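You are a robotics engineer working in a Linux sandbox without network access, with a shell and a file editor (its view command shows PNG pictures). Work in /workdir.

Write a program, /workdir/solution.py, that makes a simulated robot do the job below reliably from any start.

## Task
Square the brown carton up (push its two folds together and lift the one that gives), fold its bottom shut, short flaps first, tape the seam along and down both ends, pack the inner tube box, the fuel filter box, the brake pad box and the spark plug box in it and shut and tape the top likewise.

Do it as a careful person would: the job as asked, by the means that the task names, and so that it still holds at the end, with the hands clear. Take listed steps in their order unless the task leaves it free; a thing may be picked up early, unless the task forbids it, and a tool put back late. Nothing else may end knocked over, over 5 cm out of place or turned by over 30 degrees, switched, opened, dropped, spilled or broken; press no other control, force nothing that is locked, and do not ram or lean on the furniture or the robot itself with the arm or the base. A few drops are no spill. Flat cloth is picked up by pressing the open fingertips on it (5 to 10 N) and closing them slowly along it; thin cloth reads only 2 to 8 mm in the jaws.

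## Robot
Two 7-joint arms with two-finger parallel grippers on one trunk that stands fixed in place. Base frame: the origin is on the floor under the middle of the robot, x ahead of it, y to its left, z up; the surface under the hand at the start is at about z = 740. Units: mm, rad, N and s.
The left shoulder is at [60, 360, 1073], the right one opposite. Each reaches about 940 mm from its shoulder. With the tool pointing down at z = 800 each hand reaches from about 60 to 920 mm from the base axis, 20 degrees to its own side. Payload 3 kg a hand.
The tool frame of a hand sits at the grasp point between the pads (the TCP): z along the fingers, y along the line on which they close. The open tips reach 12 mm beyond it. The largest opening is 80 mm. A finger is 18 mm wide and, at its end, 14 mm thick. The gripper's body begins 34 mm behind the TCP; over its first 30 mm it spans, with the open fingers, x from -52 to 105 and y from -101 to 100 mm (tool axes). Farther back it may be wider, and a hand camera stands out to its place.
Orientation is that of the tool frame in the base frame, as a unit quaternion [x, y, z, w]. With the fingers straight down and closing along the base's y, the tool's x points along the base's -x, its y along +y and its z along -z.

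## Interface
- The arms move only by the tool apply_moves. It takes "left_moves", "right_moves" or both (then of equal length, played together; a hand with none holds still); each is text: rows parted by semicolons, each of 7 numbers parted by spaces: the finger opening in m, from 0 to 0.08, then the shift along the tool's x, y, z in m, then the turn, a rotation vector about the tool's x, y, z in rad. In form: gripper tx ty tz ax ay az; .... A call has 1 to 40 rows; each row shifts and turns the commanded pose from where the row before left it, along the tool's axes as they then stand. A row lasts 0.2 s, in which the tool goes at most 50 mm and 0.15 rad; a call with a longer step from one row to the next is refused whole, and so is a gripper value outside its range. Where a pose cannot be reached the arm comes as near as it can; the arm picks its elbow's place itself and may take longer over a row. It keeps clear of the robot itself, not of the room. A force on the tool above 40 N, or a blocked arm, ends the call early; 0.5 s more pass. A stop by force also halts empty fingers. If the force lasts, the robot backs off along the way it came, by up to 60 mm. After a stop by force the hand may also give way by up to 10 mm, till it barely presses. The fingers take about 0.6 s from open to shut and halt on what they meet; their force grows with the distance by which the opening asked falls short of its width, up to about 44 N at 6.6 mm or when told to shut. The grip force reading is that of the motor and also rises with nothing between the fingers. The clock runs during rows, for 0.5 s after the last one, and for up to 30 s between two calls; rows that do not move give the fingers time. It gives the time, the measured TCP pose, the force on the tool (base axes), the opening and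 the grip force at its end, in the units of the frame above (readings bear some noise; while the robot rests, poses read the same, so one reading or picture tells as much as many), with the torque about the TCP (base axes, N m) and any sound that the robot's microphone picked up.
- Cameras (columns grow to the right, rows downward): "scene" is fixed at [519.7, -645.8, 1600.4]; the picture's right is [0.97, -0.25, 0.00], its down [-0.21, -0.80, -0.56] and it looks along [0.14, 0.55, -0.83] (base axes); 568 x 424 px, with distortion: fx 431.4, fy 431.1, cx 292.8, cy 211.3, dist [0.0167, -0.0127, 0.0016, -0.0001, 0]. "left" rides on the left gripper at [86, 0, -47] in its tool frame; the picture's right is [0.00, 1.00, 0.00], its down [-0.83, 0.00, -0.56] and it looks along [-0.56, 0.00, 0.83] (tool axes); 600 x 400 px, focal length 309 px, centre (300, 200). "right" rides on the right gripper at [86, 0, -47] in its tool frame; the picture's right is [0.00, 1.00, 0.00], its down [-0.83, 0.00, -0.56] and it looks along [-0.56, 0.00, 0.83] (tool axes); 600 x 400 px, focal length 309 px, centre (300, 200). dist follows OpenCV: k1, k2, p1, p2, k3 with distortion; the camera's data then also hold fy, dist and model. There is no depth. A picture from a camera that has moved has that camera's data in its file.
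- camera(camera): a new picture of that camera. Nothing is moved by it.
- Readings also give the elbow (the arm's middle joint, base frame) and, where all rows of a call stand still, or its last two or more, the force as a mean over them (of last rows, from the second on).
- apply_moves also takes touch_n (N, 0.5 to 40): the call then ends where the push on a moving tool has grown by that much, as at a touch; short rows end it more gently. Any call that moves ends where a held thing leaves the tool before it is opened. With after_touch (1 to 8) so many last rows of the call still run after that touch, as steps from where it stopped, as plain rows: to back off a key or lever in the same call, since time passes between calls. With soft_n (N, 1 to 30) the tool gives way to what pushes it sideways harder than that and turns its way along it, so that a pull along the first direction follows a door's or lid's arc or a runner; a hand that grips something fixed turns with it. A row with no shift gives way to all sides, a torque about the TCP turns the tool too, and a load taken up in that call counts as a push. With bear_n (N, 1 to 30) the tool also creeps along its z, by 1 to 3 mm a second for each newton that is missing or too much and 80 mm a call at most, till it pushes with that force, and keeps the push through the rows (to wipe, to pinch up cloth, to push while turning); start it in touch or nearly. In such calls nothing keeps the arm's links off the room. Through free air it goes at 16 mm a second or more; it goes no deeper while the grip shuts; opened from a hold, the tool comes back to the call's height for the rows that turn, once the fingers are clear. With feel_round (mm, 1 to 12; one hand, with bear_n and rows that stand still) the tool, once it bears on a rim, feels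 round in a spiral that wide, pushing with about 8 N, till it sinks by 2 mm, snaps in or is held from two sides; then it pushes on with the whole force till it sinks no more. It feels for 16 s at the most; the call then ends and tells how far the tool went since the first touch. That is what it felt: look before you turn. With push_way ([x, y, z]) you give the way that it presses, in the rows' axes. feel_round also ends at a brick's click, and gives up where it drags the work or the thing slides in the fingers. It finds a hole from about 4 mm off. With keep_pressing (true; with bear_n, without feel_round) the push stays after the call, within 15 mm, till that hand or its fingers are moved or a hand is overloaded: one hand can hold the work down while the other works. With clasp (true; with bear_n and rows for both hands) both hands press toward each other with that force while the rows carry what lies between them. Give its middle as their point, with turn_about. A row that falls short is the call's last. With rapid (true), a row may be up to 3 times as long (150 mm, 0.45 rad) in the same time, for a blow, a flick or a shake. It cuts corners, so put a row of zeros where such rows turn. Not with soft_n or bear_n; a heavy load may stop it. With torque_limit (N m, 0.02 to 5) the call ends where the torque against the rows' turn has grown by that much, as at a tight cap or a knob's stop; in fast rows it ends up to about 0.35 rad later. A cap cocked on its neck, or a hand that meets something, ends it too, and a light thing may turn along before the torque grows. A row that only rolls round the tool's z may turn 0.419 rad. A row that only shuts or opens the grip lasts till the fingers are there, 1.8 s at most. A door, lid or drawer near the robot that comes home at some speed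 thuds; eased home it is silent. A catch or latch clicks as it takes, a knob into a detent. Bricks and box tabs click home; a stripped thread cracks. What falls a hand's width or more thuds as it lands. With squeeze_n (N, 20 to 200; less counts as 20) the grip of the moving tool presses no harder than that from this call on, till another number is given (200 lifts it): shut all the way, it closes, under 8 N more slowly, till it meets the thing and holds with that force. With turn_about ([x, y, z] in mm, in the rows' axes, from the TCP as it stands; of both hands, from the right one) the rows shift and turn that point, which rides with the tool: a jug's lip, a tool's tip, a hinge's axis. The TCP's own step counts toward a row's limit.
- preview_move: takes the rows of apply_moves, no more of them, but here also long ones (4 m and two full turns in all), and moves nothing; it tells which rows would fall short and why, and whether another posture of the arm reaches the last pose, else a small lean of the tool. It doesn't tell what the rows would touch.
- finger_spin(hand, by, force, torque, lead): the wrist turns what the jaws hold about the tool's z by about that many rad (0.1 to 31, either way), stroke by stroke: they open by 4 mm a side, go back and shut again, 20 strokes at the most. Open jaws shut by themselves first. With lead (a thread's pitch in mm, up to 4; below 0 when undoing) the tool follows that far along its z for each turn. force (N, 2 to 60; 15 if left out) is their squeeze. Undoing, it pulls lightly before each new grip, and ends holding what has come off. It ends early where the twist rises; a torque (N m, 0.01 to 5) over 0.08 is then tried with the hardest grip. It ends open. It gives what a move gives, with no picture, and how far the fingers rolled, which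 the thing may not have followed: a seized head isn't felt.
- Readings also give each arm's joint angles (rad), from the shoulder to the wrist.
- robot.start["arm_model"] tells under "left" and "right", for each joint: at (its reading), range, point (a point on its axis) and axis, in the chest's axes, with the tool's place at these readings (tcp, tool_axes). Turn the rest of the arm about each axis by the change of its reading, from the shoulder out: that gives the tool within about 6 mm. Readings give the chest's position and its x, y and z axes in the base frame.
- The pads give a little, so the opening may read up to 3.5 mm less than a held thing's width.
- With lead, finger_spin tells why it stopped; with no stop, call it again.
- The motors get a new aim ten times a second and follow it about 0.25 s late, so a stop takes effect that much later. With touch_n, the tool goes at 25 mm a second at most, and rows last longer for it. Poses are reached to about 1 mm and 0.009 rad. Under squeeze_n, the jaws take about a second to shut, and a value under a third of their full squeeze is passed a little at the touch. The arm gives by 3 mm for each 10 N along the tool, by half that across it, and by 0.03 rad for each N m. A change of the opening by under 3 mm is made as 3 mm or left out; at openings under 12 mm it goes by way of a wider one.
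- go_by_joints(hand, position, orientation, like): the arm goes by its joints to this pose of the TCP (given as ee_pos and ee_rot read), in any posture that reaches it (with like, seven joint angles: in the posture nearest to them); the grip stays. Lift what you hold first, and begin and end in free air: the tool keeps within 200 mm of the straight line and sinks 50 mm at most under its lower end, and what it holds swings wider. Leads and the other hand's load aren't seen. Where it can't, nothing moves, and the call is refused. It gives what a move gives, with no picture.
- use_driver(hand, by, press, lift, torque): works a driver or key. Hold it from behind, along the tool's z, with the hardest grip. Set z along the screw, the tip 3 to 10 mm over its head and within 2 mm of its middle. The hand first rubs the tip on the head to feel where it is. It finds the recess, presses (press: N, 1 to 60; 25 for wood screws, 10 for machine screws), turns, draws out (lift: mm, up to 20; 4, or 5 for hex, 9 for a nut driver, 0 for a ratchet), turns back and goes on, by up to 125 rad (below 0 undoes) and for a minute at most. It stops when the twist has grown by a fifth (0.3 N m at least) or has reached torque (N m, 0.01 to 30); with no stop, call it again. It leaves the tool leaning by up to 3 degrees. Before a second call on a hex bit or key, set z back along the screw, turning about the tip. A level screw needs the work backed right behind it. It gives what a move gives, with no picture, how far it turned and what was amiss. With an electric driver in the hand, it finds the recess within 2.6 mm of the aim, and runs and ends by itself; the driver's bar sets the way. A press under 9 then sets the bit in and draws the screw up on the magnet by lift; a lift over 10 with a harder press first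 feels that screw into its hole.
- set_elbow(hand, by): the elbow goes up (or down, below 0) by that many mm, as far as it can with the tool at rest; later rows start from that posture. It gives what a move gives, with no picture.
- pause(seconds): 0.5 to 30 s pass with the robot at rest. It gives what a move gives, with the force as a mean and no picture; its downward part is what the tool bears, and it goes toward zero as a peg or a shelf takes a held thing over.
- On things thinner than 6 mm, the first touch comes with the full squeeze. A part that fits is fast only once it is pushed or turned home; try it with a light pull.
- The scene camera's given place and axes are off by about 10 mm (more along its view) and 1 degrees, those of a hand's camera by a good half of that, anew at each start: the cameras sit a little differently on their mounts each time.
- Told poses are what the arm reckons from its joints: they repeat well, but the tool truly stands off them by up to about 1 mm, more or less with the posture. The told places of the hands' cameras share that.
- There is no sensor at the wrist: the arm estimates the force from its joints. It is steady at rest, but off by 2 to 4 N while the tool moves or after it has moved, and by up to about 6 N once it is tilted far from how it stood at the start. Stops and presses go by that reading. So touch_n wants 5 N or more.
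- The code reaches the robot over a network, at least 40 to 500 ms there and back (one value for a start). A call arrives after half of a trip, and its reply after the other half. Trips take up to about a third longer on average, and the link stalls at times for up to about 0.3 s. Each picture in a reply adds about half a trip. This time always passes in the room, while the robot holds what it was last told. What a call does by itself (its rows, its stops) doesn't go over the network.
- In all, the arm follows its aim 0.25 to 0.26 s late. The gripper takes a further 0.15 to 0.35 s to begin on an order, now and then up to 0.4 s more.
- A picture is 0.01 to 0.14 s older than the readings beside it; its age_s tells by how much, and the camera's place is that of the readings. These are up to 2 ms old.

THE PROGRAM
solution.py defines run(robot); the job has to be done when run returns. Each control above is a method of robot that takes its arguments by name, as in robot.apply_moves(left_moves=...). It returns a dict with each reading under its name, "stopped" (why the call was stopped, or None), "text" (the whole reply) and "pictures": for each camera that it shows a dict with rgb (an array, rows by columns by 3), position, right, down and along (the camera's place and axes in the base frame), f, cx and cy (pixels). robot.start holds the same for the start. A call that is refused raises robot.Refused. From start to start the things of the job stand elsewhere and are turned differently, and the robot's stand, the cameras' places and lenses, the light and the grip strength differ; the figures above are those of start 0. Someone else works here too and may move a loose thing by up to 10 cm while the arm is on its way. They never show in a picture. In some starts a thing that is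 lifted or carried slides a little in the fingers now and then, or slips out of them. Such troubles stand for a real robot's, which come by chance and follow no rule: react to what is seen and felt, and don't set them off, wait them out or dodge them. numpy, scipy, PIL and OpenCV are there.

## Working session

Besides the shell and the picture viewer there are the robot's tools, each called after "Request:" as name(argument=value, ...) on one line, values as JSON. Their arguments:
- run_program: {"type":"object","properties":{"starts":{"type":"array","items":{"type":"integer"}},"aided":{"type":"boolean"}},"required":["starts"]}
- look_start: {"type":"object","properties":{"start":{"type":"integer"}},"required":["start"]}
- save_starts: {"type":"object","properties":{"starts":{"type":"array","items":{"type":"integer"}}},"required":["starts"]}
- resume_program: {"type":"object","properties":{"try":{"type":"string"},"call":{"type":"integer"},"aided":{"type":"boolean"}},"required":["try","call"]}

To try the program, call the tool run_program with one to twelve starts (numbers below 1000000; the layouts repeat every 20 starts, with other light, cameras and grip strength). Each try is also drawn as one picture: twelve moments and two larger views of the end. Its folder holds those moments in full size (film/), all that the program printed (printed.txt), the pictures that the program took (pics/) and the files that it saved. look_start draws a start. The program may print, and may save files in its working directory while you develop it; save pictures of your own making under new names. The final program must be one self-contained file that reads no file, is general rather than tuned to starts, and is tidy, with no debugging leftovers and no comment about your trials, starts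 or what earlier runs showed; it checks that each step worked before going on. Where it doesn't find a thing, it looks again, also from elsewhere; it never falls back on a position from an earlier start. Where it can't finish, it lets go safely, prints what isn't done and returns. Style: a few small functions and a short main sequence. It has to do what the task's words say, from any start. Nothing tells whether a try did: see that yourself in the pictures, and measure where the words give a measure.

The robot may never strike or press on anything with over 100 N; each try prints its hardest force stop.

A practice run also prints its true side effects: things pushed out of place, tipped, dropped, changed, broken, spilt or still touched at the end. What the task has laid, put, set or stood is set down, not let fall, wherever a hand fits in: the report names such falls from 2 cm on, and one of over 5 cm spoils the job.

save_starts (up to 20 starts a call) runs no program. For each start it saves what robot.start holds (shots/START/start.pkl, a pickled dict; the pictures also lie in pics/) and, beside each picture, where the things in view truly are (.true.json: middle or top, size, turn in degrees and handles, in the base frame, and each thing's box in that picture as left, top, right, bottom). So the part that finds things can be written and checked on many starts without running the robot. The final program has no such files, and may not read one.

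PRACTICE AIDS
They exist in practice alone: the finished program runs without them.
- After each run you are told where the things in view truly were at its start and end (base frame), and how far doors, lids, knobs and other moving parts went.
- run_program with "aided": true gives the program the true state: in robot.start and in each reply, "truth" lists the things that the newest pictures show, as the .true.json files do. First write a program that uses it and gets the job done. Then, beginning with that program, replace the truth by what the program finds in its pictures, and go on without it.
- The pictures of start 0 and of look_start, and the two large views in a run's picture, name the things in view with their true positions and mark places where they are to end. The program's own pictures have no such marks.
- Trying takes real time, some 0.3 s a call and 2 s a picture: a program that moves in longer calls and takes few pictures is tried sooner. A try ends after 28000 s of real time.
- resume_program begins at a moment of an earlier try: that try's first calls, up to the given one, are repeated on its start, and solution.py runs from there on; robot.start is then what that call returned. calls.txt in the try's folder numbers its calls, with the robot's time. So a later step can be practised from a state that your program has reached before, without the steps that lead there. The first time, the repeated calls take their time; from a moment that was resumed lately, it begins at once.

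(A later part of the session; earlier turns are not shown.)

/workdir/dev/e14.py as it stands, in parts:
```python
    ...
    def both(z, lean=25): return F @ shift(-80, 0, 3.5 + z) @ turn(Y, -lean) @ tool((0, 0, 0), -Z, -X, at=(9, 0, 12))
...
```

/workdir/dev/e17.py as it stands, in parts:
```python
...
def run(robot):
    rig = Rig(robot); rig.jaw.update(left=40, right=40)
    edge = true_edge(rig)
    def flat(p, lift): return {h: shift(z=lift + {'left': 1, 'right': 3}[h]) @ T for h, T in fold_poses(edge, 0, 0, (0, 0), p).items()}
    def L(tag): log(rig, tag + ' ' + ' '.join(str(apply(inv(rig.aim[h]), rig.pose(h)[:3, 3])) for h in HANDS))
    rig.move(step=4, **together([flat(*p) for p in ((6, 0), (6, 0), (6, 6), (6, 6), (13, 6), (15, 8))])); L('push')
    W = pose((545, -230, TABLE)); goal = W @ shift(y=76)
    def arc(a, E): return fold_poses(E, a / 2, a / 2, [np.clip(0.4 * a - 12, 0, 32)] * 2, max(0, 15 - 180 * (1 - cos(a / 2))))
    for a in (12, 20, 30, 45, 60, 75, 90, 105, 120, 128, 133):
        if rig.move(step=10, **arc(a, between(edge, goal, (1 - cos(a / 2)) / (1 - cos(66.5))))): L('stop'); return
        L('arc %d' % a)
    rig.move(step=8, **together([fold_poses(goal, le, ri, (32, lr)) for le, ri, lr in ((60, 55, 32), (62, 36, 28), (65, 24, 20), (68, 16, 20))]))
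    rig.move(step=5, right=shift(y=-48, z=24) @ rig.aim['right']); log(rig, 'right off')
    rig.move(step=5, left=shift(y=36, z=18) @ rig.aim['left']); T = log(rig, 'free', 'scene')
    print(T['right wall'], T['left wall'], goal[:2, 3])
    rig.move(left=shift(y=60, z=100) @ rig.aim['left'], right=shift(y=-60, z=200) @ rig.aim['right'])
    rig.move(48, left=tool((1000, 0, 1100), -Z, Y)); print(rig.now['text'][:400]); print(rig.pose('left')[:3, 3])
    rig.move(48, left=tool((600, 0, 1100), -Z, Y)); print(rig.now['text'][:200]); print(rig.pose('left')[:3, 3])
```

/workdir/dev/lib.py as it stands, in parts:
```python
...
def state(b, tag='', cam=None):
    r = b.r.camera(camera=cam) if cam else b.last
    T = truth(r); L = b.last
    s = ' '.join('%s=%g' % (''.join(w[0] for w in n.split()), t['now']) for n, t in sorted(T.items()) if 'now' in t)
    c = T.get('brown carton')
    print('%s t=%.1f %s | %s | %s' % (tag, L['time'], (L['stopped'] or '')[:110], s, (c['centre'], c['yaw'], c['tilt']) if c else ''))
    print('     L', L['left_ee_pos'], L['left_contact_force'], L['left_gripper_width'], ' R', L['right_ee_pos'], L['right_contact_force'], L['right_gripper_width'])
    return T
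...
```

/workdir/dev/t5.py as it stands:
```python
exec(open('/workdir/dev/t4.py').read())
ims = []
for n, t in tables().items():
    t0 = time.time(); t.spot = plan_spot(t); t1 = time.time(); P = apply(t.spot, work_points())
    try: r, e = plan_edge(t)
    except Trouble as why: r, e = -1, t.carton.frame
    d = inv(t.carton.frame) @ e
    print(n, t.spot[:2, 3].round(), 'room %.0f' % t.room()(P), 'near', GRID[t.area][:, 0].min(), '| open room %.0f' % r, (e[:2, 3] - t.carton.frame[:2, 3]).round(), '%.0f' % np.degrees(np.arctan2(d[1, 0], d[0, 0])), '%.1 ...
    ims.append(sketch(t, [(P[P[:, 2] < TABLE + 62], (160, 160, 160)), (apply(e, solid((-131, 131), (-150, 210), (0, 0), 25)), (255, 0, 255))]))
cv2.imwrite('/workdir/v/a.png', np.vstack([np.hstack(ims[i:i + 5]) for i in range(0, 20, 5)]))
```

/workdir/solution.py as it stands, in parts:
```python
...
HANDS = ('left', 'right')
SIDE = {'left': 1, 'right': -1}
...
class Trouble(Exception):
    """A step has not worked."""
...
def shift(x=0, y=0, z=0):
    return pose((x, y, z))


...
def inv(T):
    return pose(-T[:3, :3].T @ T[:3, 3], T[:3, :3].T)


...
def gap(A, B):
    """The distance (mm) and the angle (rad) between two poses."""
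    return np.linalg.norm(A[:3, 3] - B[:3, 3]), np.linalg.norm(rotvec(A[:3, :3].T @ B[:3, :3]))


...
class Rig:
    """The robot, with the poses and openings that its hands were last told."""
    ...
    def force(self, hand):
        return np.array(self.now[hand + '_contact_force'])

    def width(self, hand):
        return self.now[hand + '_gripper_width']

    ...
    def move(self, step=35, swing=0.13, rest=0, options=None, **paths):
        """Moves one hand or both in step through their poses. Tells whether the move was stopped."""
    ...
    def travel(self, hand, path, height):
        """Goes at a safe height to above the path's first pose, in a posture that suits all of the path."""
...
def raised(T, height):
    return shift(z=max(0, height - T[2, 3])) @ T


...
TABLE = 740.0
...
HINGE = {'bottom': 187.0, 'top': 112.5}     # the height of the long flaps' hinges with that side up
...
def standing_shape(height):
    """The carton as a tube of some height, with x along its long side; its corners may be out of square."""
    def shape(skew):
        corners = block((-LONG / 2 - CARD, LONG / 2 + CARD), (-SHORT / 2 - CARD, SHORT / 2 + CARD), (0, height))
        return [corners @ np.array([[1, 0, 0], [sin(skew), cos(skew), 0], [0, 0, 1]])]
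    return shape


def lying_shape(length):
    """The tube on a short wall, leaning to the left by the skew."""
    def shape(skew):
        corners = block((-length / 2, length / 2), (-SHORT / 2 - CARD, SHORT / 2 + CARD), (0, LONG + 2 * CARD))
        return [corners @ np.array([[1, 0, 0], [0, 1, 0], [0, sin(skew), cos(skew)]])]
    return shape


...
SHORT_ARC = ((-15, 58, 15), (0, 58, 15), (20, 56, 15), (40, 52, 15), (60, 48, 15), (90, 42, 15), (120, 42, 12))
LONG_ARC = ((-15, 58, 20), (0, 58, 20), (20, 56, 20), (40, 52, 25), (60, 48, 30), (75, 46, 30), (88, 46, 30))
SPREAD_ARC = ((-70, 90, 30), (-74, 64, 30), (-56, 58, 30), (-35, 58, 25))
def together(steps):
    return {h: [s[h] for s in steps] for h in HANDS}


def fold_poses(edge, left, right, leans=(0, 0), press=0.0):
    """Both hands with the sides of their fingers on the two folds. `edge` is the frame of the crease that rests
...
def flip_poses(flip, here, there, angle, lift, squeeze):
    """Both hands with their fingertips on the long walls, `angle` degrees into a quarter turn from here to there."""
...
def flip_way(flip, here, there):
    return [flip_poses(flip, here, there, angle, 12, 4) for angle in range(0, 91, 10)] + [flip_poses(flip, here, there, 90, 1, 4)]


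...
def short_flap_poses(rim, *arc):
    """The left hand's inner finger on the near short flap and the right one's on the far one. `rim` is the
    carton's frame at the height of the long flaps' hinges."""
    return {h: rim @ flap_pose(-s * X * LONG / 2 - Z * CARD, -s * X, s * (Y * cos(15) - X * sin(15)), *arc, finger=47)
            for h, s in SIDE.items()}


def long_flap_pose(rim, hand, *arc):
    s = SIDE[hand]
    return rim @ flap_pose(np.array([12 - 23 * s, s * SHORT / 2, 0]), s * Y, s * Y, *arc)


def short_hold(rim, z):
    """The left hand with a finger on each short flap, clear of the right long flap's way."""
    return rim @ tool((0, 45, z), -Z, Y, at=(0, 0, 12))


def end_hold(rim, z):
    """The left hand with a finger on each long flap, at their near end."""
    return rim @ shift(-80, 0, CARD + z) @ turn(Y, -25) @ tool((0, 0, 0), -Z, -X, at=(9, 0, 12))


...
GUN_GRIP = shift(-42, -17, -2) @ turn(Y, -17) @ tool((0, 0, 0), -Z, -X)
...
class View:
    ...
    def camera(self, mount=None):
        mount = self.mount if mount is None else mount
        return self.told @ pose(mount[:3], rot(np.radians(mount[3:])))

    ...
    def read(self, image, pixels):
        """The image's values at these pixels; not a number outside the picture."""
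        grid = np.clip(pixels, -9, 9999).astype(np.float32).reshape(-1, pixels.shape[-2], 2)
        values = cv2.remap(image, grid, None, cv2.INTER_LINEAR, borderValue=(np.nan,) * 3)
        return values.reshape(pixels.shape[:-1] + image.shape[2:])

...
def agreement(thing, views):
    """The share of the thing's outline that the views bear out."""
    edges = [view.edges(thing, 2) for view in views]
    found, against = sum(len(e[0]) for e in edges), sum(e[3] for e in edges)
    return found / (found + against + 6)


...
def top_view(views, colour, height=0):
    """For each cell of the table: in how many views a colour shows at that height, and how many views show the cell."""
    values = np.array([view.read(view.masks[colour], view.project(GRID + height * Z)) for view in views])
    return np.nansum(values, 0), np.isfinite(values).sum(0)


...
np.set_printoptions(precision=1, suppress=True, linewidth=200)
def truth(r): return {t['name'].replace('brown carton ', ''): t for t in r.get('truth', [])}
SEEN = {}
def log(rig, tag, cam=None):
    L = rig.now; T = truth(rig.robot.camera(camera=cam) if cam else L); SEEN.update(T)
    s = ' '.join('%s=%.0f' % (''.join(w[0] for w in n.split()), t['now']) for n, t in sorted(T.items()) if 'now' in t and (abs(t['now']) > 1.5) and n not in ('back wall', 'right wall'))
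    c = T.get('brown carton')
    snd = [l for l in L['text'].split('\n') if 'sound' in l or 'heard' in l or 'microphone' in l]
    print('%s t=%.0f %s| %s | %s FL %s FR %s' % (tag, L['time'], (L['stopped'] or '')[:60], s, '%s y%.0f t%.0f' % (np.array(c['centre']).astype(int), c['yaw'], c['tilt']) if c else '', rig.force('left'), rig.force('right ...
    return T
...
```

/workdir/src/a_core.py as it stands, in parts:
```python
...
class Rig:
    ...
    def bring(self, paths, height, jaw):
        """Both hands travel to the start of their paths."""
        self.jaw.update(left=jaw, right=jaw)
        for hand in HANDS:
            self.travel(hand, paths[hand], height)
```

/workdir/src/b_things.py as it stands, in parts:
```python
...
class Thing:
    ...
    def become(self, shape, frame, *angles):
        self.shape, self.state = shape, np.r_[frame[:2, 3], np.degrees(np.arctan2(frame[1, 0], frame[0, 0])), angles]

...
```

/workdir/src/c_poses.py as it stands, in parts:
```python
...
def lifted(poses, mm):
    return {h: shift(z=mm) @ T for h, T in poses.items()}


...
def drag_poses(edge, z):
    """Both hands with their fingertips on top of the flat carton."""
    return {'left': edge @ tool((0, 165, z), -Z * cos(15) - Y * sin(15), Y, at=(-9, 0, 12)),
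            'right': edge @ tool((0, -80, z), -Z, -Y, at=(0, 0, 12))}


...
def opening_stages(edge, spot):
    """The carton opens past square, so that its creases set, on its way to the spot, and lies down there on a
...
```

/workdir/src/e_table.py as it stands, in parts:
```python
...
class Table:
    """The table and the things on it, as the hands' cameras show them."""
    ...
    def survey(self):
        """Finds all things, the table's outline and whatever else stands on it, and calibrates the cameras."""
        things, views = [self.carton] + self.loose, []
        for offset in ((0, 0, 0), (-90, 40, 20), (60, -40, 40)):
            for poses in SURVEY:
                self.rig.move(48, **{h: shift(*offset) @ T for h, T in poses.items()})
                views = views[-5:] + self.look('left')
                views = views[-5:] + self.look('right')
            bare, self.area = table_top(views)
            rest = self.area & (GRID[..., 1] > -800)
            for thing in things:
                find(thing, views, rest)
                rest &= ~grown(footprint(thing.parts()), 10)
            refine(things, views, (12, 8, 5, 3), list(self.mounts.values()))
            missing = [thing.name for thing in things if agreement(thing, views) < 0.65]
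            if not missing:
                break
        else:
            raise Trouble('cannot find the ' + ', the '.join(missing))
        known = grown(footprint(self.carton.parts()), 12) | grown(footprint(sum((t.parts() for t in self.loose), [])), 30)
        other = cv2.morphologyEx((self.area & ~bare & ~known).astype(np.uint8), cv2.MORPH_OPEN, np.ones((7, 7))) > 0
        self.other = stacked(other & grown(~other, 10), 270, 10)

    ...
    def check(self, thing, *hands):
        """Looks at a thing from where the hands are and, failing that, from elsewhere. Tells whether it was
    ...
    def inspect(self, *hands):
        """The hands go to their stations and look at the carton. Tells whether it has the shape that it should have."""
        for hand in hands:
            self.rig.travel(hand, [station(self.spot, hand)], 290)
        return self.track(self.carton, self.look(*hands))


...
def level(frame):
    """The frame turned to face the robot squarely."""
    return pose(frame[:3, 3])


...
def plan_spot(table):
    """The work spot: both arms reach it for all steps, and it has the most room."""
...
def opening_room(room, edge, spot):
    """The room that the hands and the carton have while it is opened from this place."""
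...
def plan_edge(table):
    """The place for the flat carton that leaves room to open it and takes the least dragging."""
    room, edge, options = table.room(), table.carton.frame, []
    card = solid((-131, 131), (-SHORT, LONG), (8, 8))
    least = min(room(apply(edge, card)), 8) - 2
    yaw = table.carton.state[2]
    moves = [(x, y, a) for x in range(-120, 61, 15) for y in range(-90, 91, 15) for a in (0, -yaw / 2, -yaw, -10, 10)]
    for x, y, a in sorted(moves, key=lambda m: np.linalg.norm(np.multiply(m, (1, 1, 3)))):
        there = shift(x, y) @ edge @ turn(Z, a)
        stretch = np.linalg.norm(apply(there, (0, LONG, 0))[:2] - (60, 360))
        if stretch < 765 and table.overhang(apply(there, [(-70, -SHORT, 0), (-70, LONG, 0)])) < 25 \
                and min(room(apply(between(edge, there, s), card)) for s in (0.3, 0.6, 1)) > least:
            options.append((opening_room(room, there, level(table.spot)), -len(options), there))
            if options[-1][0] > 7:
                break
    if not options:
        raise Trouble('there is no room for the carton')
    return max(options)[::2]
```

View /workdir/v/a.png

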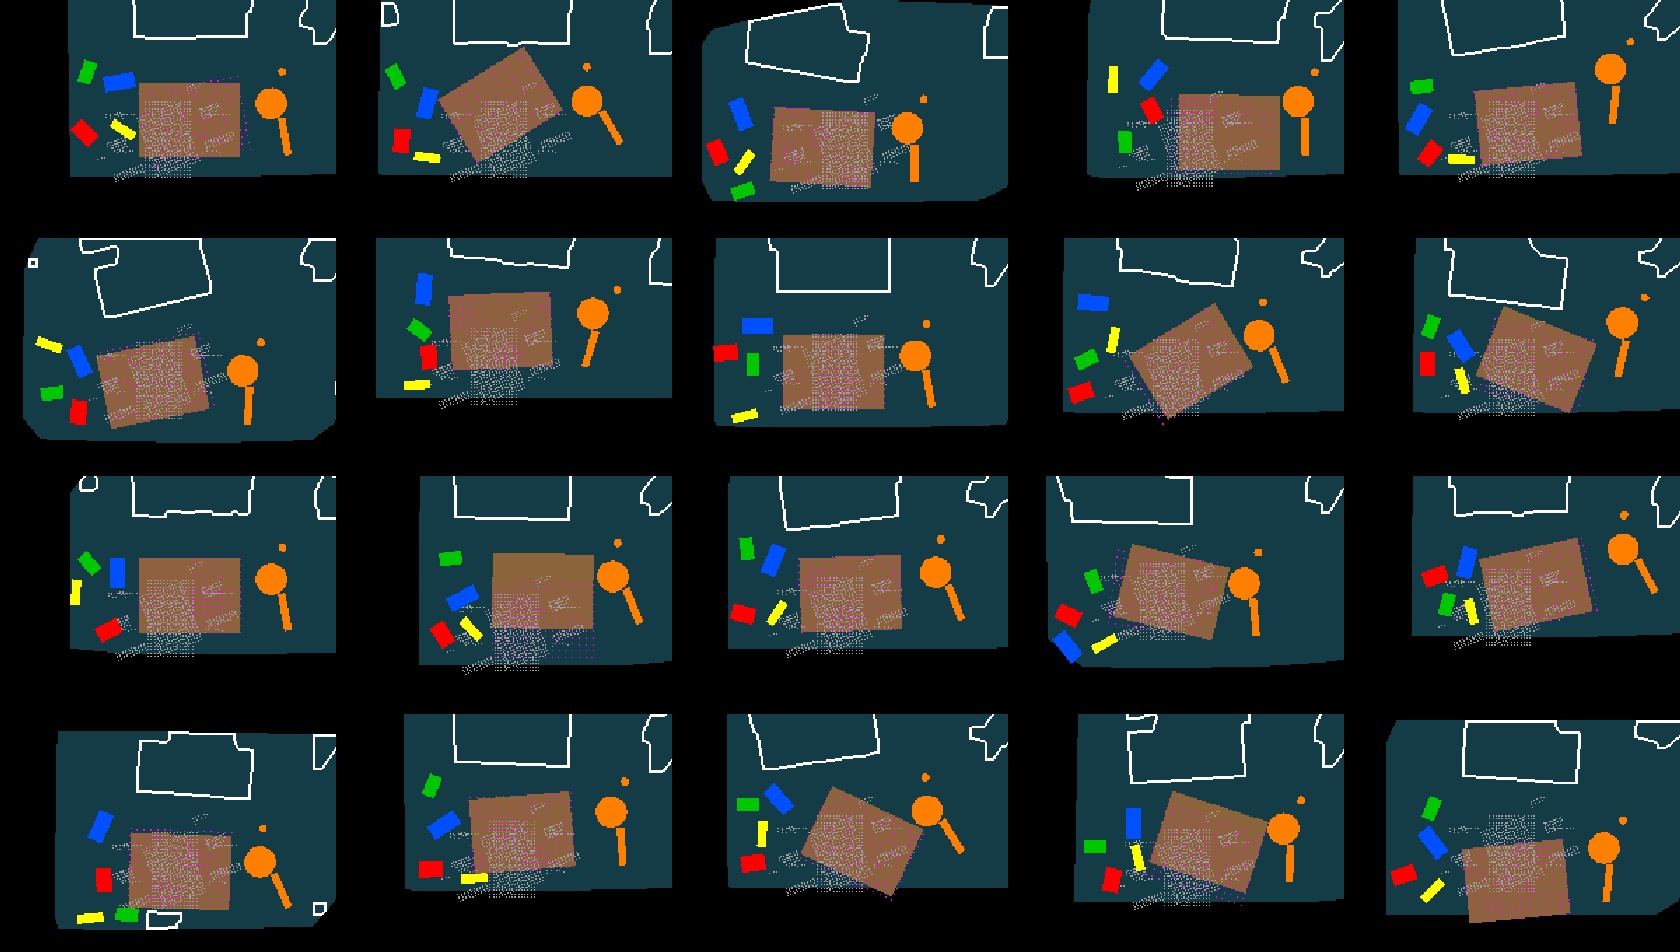

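```bash
cd /workdir && python3 - <<'E'
s=open('src/e_table.py').read()
s=s.replace("""        other = cv2.morphologyEx((self.area & ~bare & ~known).astype(np.uint8), cv2.MORPH_OPEN, np.ones((7, 7))) > 0
""","""        other = self.area & ~bare & ~known & (top_view(views, 'bare')[1] > 1)
        other = cv2.morphologyEx(other.astype(np.uint8), cv2.MORPH_OPEN, np.ones((7, 7))) > 0
""")
s=s.replace("""            if options[-1][0] > 7:
                break""","""            if options[-1][0] > 7 or len(options) > 150:
                break""")
open('src/e_table.py','w').write(s)
E
rm dev/table*.pkl
cat > src/f_carton.py <<'E'


# ---------------------------------------------------------------- squaring, turning and folding the carton

def drag(rig, table, there):
    """Both hands press on the flat carton and slide it."""
    edge = table.carton.frame
    rig.bring(together([drag_poses(edge, 80), drag_poses(edge, 9), drag_poses(there, 9)]), 200, jaw=40)
    if table.check(table.carton, *HANDS):
        edge = table.carton.frame
        rig.go(**drag_poses(edge, 28))
        rig.go(6, **drag_poses(edge, 9))
        rig.move(6, 0.03, 2, {'bear_n': 6}, **together([drag_poses(edge, 9)] * 5 + [drag_poses(there, 9)]))
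        rig.go(**drag_poses(there, 80))
        table.carton.become(flat_shape, there)
        table.check(table.carton, *HANDS)


def open_up(rig, table):
    """Pushes the flat carton's folds together and lifts them until it has opened. Tells whether it has."""
    carton, spot = table.carton, level(table.spot)
    edge = carton.frame
    beside = fold_poses(edge, 0, 0, press=-6)
    rig.bring(together([lifted(beside, 80), beside] + [fold_poses(*s) for s in opening_stages(edge, spot)[::2]]), 200, jaw=40)
    if not table.check(carton, *HANDS):
        return False
    edge = carton.frame
    beside = fold_poses(edge, 0, 0, press=-6)
    rig.go(**lifted(beside, 45))
    pushes = [lifted(fold_poses(edge, 0, 0, press=mm), up) for mm, up in ((6, 0), (6, 0), (6, 6), (6, 6), (13, 6), (15, 8))]
    stuck = rig.move(8, **beside) or rig.move(4, **together(pushes)) \
        or rig.move(8, **together([fold_poses(*stage) for stage in opening_stages(edge, spot)]))
    for hand, step in (('right', shift(y=-48, z=24)), ('left', shift(y=36, z=18))):
        rig.move(5, **{hand: shift(z=40) @ rig.aim[hand] if stuck else step @ rig.aim[hand]})
    rig.move(**{h: shift(y=30 * SIDE[h], z=60) @ rig.aim[h] for h in HANDS})
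    carton.become(lying_shape(130), spot, 20)
    if table.inspect(*HANDS):
        return True
    carton.become(flat_shape, edge)
    table.check(carton, *HANDS)
    return False


def square_up(rig, table):
    table.spot = plan_spot(table)
    for attempt in range(6):
        room, there = plan_edge(table)
        mm, rad = gap(there, table.carton.frame)
        if attempt < 3 and mm + 100 * rad > 1 and opening_room(table.room(), table.carton.frame, level(table.spot)) < room - 3:
            drag(rig, table, there)
        elif open_up(rig, table):
            return
    raise Trouble('the carton does not open')


def flip(rig, table, name, there, shape, *angles):
    """Clasps the carton by its long walls and sets it down there, turned by a quarter turn into this shape."""
    carton = table.carton
    for _ in range(3):
        here, before = carton.frame, (carton.shape, carton.frame, *carton.state[3:])
        lean = np.tan(np.radians(carton.state[3])) * (len(carton.state) == 4)
        near = flip_poses(name, here @ shift(y=155 * lean), there, 0, 0, -6 - 30 * abs(lean))
        wide = {h: here @ shift(y=SIDE[h] * (22 + max(0, SIDE[h] * 50 * lean))) @ inv(here) @ T for h, T in near.items()}
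        held, way = flip_poses(name, here, there, 0, 0, 4), flip_way(name, here, there)
        rig.bring(together([lifted(wide, 100), wide] + way), 300, jaw=44)
        cut = rig.move(**wide) or rig.move(10, **near) or rig.move(4, **held) \
            or rig.move(15, 0.08, 0, {'clasp': True, 'bear_n': 14}, **together(way))
        if cut:
            rig.move(5, **{h: rig.aim[h] @ shift(z=-25) for h in HANDS})
        else:
            rig.move(5, **together([flip_poses(name, here, there, 90, 1, squeeze) for squeeze in (-4, -25)]))
        rig.move(**lifted(rig.aim, 60))
        carton.become(shape, there, *angles)
        if table.inspect(*HANDS):
            return
        carton.become(*before)
        if not table.inspect(*HANDS):
            break
    raise Trouble('the carton has not turned over')


def rim_of(table, side):
    return table.carton.frame @ shift(z=HINGE[side])


def crease_short_flaps(rig, table, side):
    """Both short flaps are folded past shut, so that they stay well folded."""
    for _ in range(3):
        arc = [short_flap_poses(rim_of(table, side), *step) for step in SHORT_ARC]
        rig.bring(together([lifted(arc[0], 50)] + arc), HINGE[side] + 140, jaw=80)
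        rig.go(**arc[0])
        cut = rig.move(12, **together(arc[1:]))
        rig.move(**lifted(rig.aim, 70))
        table.carton.state[4] = 58
        if not table.inspect(*HANDS):
            raise Trouble('cannot find the carton')
        if not cut:
            return
    raise Trouble('the short flaps do not fold')


def long_arc(table, side, hand):
    spread = table.carton.state[5 if hand == 'left' else 6] < -12
    return [long_flap_pose(rim_of(table, side), hand, *step) for step in SPREAD_ARC * int(spread) + LONG_ARC]


def fold_long_flaps(rig, table, side):
    """The left hand holds the short flaps down for the right long flap, folds the left one and then holds both."""
    rim, height = rim_of(table, side), HINGE[side] + 130
    left, right = long_arc(table, side, 'left'), long_arc(table, side, 'right')
    rig.jaw.update(left=80, right=40)
    rig.travel('right', [shift(z=40) @ right[0]] + right, height)
    rig.travel('left', [short_hold(rim, 70), short_hold(rim, -2)] + left, height)
    rig.go(12, left=short_hold(rim, -2))
    rig.go(right=right[0])
    rig.go(12, right=right[1:-1])
    rig.go(6, right=right[-1])
    rig.go(left=[short_hold(rim, 60), rim @ shift(y=60) @ inv(rim) @ short_hold(rim, 100)])
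    rig.jaw['left'] = 40
    rig.go(left=[raised(left[0], HINGE[side] + 100), left[0]])
    rig.go(12, left=left[1:-1])
    rig.go(6, left=left[-1])
    rig.go(12, left=[left[-3], left[-5], shift(z=70) @ left[-5]])
    rig.jaw['left'] = 80
    rig.travel('left', [rim @ shift(-20, 70) @ inv(rim) @ end_hold(rim, 100), end_hold(rim, 70), end_hold(rim, -10)], HINGE[side] + 110)
    rig.go(left=end_hold(rim, 70))
    rig.go(12, left=end_hold(rim, 10))
    rig.go(5, left=end_hold(rim, -9))
    rig.go(right=rim @ shift(y=-60, z=80) @ inv(rim) @ rig.aim['right'])
    table.carton.state[4:] = 90
    if not table.inspect('right'):
        raise Trouble('the flaps are not shut')
E
cat > src/g_tape.py <<'E'


# ---------------------------------------------------------------- taping

def take_gun(rig, table):
    gun = table.gun
    for _ in range(4):
        rig.jaw['right'] = 60
        rig.travel('right', [shift(z=110) @ gun.frame @ GUN_GRIP, gun.frame @ GUN_GRIP], 280)
        if table.check(gun, 'right'):
            grip = gun.frame @ GUN_GRIP
            rig.go(right=shift(z=40) @ grip)
            if not rig.move(12, right=grip):
                rig.grip(200, right=0)
                if not rig.move(15, right=shift(z=80) @ grip) and 17 < rig.width('right') < 27:
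                    return
            rig.grip(right=60)
            rig.move(right=shift(z=110) @ grip)
    raise Trouble('cannot pick the tape gun up')


def put_gun_back(rig, table):
    grip = table.gun.frame @ GUN_GRIP
    rig.travel('right', [shift(z=90) @ grip, grip], 300)
    rig.move(right=shift(z=25) @ grip)
    rig.move(6, right=shift(z=1) @ grip)
    rig.grip(right=60)
    rig.move(right=shift(z=110) @ grip)
E
cat > dev/dbg.py <<'E'


# ---------------------------------------------------------------- dev only
import pickle
np.set_printoptions(precision=1, suppress=True, linewidth=200)
def truth(r): return {t['name'].replace('brown carton ', ''): t for t in r.get('truth', [])}
def angles(T): return ' '.join('%s=%.0f' % (''.join(w[0] for w in n.split()), t['now']) for n, t in sorted(T.items()) if 'now' in t and abs(t['now']) > 1.5 and n not in ('back wall', 'right wall'))
def heard(rig): return ' '.join(l for l in rig.now['text'].split('\n') if 'heard' in l)
def log(rig, tag, cam=None):
    L = rig.now; T = truth(rig.robot.camera(camera=cam) if cam else L); c = T.get('brown carton')
    print('%s t=%.0f %s| %s | %s FL %s FR %s' % (tag, L['time'], (L['stopped'] or '')[:60], angles(T), '%s y%.0f t%.0f' % (np.array(c['centre']).astype(int), c['yaw'], c['tilt']) if c else '', rig.force('left'), rig.force('right')), heard(rig))
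    return T
class Counted:
    def __init__(s, robot): s.r, s.n, s.start, s.Refused, s.T = robot, 0, robot.start, robot.Refused, {}
    def __getattr__(s, k):
        def call(**a):
            try: out = getattr(s.r, k)(**a)
            except s.Refused as why: print('   #%d refused %s: %s' % (s.n, k, str(why)[:110])); raise
            s.n += 1
            if k == 'camera': s.T.update(truth(out))
            else:
                odd = [l for l in out['text'].split('\n') if 'heard' in l or not (':' in l[:24] and l.split(':')[0].split('_')[0].split()[0] in ('time', 'left', 'right', 'chest')) and l.strip() and not l.startswith(('truth', '[{'))]
                odd = [l for l in odd if not any(w in l for w in ('pressed toward', 'crept', 'mean over'))]
                if odd and not getattr(s, 'quiet', 0): print('   #%d t=%.0f %s' % (s.n, out['time'], ' / '.join(odd)[:170]))
            return out
        return call
_rig_init = Rig.__init__
def _init(self, robot): _rig_init(self, Counted(robot))
Rig.__init__ = _init
def true_of(T, thing):
    if thing.name != 'carton':
        t = T.get(thing.name) or T.get('blue ' + thing.name); return t and np.r_[t['centre'][:2], t['yaw'], t['centre'][2] - TABLE, t['tilt']]
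    a, b = T.get('left wall'), T.get('right wall')
    if not (a and b): return None
    return np.r_[(np.array(a['centre'][:2]) + b['centre'][:2]) / 2, T['brown carton']['yaw'] if 'brown carton' in T else np.nan]
_track = Table.track
def track(self, thing, views):
    b = thing.state.copy(); ok = _track(self, thing, views); R = self.rig.robot
    print('  #%d t=%.0f see %s %s %.2f was %s is %s true %s %s' % (R.n, self.rig.now['time'], thing.name.split()[0], ok, agreement(thing, views), b[:3], thing.state, true_of(R.T, thing), angles(R.T) if thing is self.carton else '')); R.T = {}
    return ok
Table.track = track
def snapshot(rig, table, tag):
    pickle.dump(dict(aim=rig.aim, jaw=rig.jaw, mounts=table.mounts, area=table.area, other=table.other, spot=table.spot, states=[t.state for t in [table.carton, table.gun] + table.boxes], loose=[t.name for t in table.loose]), open('snap_%d.pkl' % rig.robot.n, 'wb'))
    print('== %s done at call %d t=%.0f' % (tag, rig.robot.n, rig.now['time']))
def restore(robot, blob, shape):
    import base64, zlib
    d = pickle.loads(zlib.decompress(base64.b64decode(blob))); rig = Rig(robot); table = Table(rig)
    rig.aim, rig.jaw, table.mounts, table.area, table.other, table.spot = (d[k] for k in ('aim', 'jaw', 'mounts', 'area', 'other', 'spot'))
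    for t, s in zip([table.carton, table.gun] + table.boxes, d['states']): t.state = s
    table.loose = [t for t in table.loose if t.name in d['loose']]; table.carton.shape = shape
    return rig, table
def _wrap(name):
    f = globals().get(name)
    def g(rig, table, *a):
        out = f(rig, table, *a); snapshot(rig, table, name + ' ' + ' '.join(str(getattr(x, 'name', x)) for x in a[:1] if not isinstance(x, np.ndarray))); return out
    if f: globals()[name] = g
for _n in ('drag', 'square_up', 'flip', 'crease_short_flaps', 'fold_long_flaps', 'take_gun', 'put_gun_back', 'tape_seam', 'spread_flaps', 'pack_box'): _wrap(_n)
E
cat > build.sh <<'E'
#!/bin/bash
# build.sh [experiment [snapshot.pkl]]: solution.py = src/*.py (+ dev/dbg.py + BLOB + experiment)
cd /workdir
if [ -n "$1" ]; then cat src/*.py dev/dbg.py > solution.py
  if [ -n "$2" ]; then python3 -c "import base64,zlib,sys; print('BLOB = %r' % base64.b64encode(zlib.compress(open('$2','rb').read())))" >> solution.py; fi
  cat dev/$1.py >> solution.py
else cat src/*.py > solution.py; fi
python3 -m py_compile solution.py
E
cat > dev/e18.py <<'E'
def run(robot):
    rig = Rig(robot); table = Table(rig)
    try:
        table.survey(); square_up(rig, table); print(table.spot[:2, 3])
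        flip(rig, table, 'stand', table.spot, standing_shape('bottom'), 0, 0, 0, 0)
        crease_short_flaps(rig, table, 'bottom'); fold_long_flaps(rig, table, 'bottom'); take_gun(rig, table)
    except Trouble as why: print('TROUBLE', why)
    log(rig, 'end', 'scene')
E
./build.sh e18
```

```text
(no output)
```

Request:
run_program(starts=[38], aided=true)

```text
start 38: the program ran to its end; ended at 110 s after 53 calls; force stops 0; side effects: none; picture: runs/061_start38/film.png
truly, at the start (base frame, mm): brown carton middle [615.0, -247.0, 742.0], turned -108.0 degrees; inner tube box middle [657.0, -48.0, 762.0], turned 0.0 degrees; brown carton inside top [568.0, -231.0, 818.0], turned -108.0 degrees; fuel filter box middle [575.0, 87.0, 760.0], turned -90.0 degrees; brake pad box middle [457.0, 29.0, 751.0], turned -13.0 degrees; spark plug box middle [536.0, -63.0, 753.0], turned -166.0 degrees; brown carton back bottom flap middle [479.0, -360.0, 751.0], turned to 0.0 degrees (shut 90.0, open 0.0); brown carton back wall middle [568.0, -389.0, 751.0], turned to 178.0 degrees (shut 90.0, open 0.0); brown carton right bottom flap middle [473.0, -390.0, 744.0], turned to -0.0 degrees (shut 90.0, open 0.0); brown carton back top flap middle [657.0, -418.0, 751.0], turned to 0.0 degrees (shut 90.0, open 0.0); brown carton front bottom flap middle [526.0, -217.0, 742.0], turned to 0.0 degrees (shut 90.0, open 0.0); brown carton left bottom flap middle [539.0, -190.0, 748.0], turned to 0.0 degrees (shut 90.0, open 0.0); brown carton left wall middle [624.0, -218.0, 748.0], turned to 2.0 degrees (shut 90.0, open 0.0); blue tape gun middle [602.0, -592.0, 769.0], turned -2.0 degrees; brown carton front top flap middle [704.0, -276.0,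 742.0], turned to 0.0 degrees (shut 90.0, open 0.0); brown carton left top flap middle [710.0, -246.0, 748.0], turned to 0.0 degrees (shut 90.0, open 0.0)
truly, at the end (base frame, mm): brown carton middle [477.0, -168.0, 871.0], turned -159.0 degrees; inner tube box middle [657.0, -48.0, 762.0], turned 0.0 degrees; fuel filter box middle [575.0, 87.0, 760.0], turned -90.0 degrees; brake pad box middle [457.0, 29.0, 751.0], turned -13.0 degrees; spark plug box middle [536.0, -63.0, 753.0], turned -166.0 degrees; brown carton right bottom flap middle [402.0, -280.0, 961.0], turned to 0.0 degrees (shut 90.0, open 0.0); brown carton back bottom flap middle [526.0, -314.0, 965.0], turned to 0.0 degrees (shut 90.0, open 0.0); brown carton front bottom flap middle [477.0, -168.0, 965.0], turned to 0.0 degrees (shut 90.0, open 0.0); brown carton right wall middle [402.0, -280.0, 871.0], turned to 87.0 degrees (shut 90.0, open 0.0); brown carton back wall middle [526.0, -314.0, 871.0], turned to 93.0 degrees (shut 90.0, open 0.0); brown carton left bottom flap middle [601.0, -202.0, 961.0], turned to 0.0 degrees (shut 90.0, open 0.0); brown carton right top flap middle [402.0, -280.0, 782.0], turned to 0.0 degrees (shut 90.0, open 0.0); brown carton left wall middle [601.0, -202.0, 871.0], turned to 87.0 degrees (shut 90.0, open 0.0); brown carton back top flap middle [526.0, -314.0, 778.0], turned to -0.4 degrees (shut 90.0, open 0.0); brown carton front top flap middle [477.0, -169.0, 778.0], turned to 0.5 degrees (shut 90.0, open 0.0); blue tape gun middle [602.0, -592.0, 769.0], turned -2.0 degrees
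truly, parts that move: brown carton back bottom flap turns from 90 (shut) to 0 (open) degrees: 0 at the start, 0 to 0 on the way, 0 at the end; brown carton back wall turns from 90 (shut) to 0 (open) degrees: 178 at the start, 53.8 to 178 on the way, 93 at the end; brown carton right bottom flap turns from 90 (shut) to 0 (open) degrees: -0 at the start, -0 to -0 on the way, 0 at the end; brown carton back top flap turns from 90 (shut) to 0 (open) degrees: 0 at the start, -0.4 to 0 on the way, -0.4 at the end; brown carton front bottom flap turns from 90 (shut) to 0 (open) degrees: 0 at the start, 0 to 0 on the way, 0 at the end; brown carton left bottom flap turns from 90 (shut) to 0 (open) degrees: 0 at the start, 0 to 0 on the way, 0 at the end; brown carton left wall turns from 90 (shut) to 0 (open) degrees: 2 at the start, 2 to 126.2 on the way, 87 at the end; brown carton front top flap turns from 90 (shut) to 0 (open) degrees: 0 at the start, 0 to 0.5 on the way, 0.5 at the end
  #13 t=18 see carton True 0.73 was [ 582.2 -347.3  -18.1] is [ 583.2 -348.2  -18. ] true [ 591.5 -318.  -108. ] lw=2
  #19 t=27 see carton True 0.72 was [ 537.2 -332.3  -18.1] is [ 541.2 -333.2  -17.7] true [ 549.5 -303.  -108. ] lw=2
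== drag  done at call 19 t=27
  #23 t=32 see carton True 0.75 was [ 541.2 -333.2  -17.7] is [ 539.8 -335.2  -17.7] true [ 549.5 -303.  -108. ] lw=2
  #35 t=63 see carton True 0.89 was [ 500.  -241.2    0. ] is [ 499.5 -244.9   -1.2   24. ] true None lw=66
== square_up  done at call 35 t=63
[ 500.  -241.2]
  #51 t=106 see carton True 0.94 was [ 500.  -241.2   20. ] is [ 501.4 -242.    22.     4.6    0.2   -1.3   -1.1] true [ 501.5 -241.  -159. ] lw=87
== flip stand done at call 51 t=106
TROUBLE a pose is out of reach
end t=110 | lw=87 | [ 477 -168  871] y-159 t90 FL [ 0.4 -0.3  0.4] FR [ 2.  -1.9 -0.7]
```

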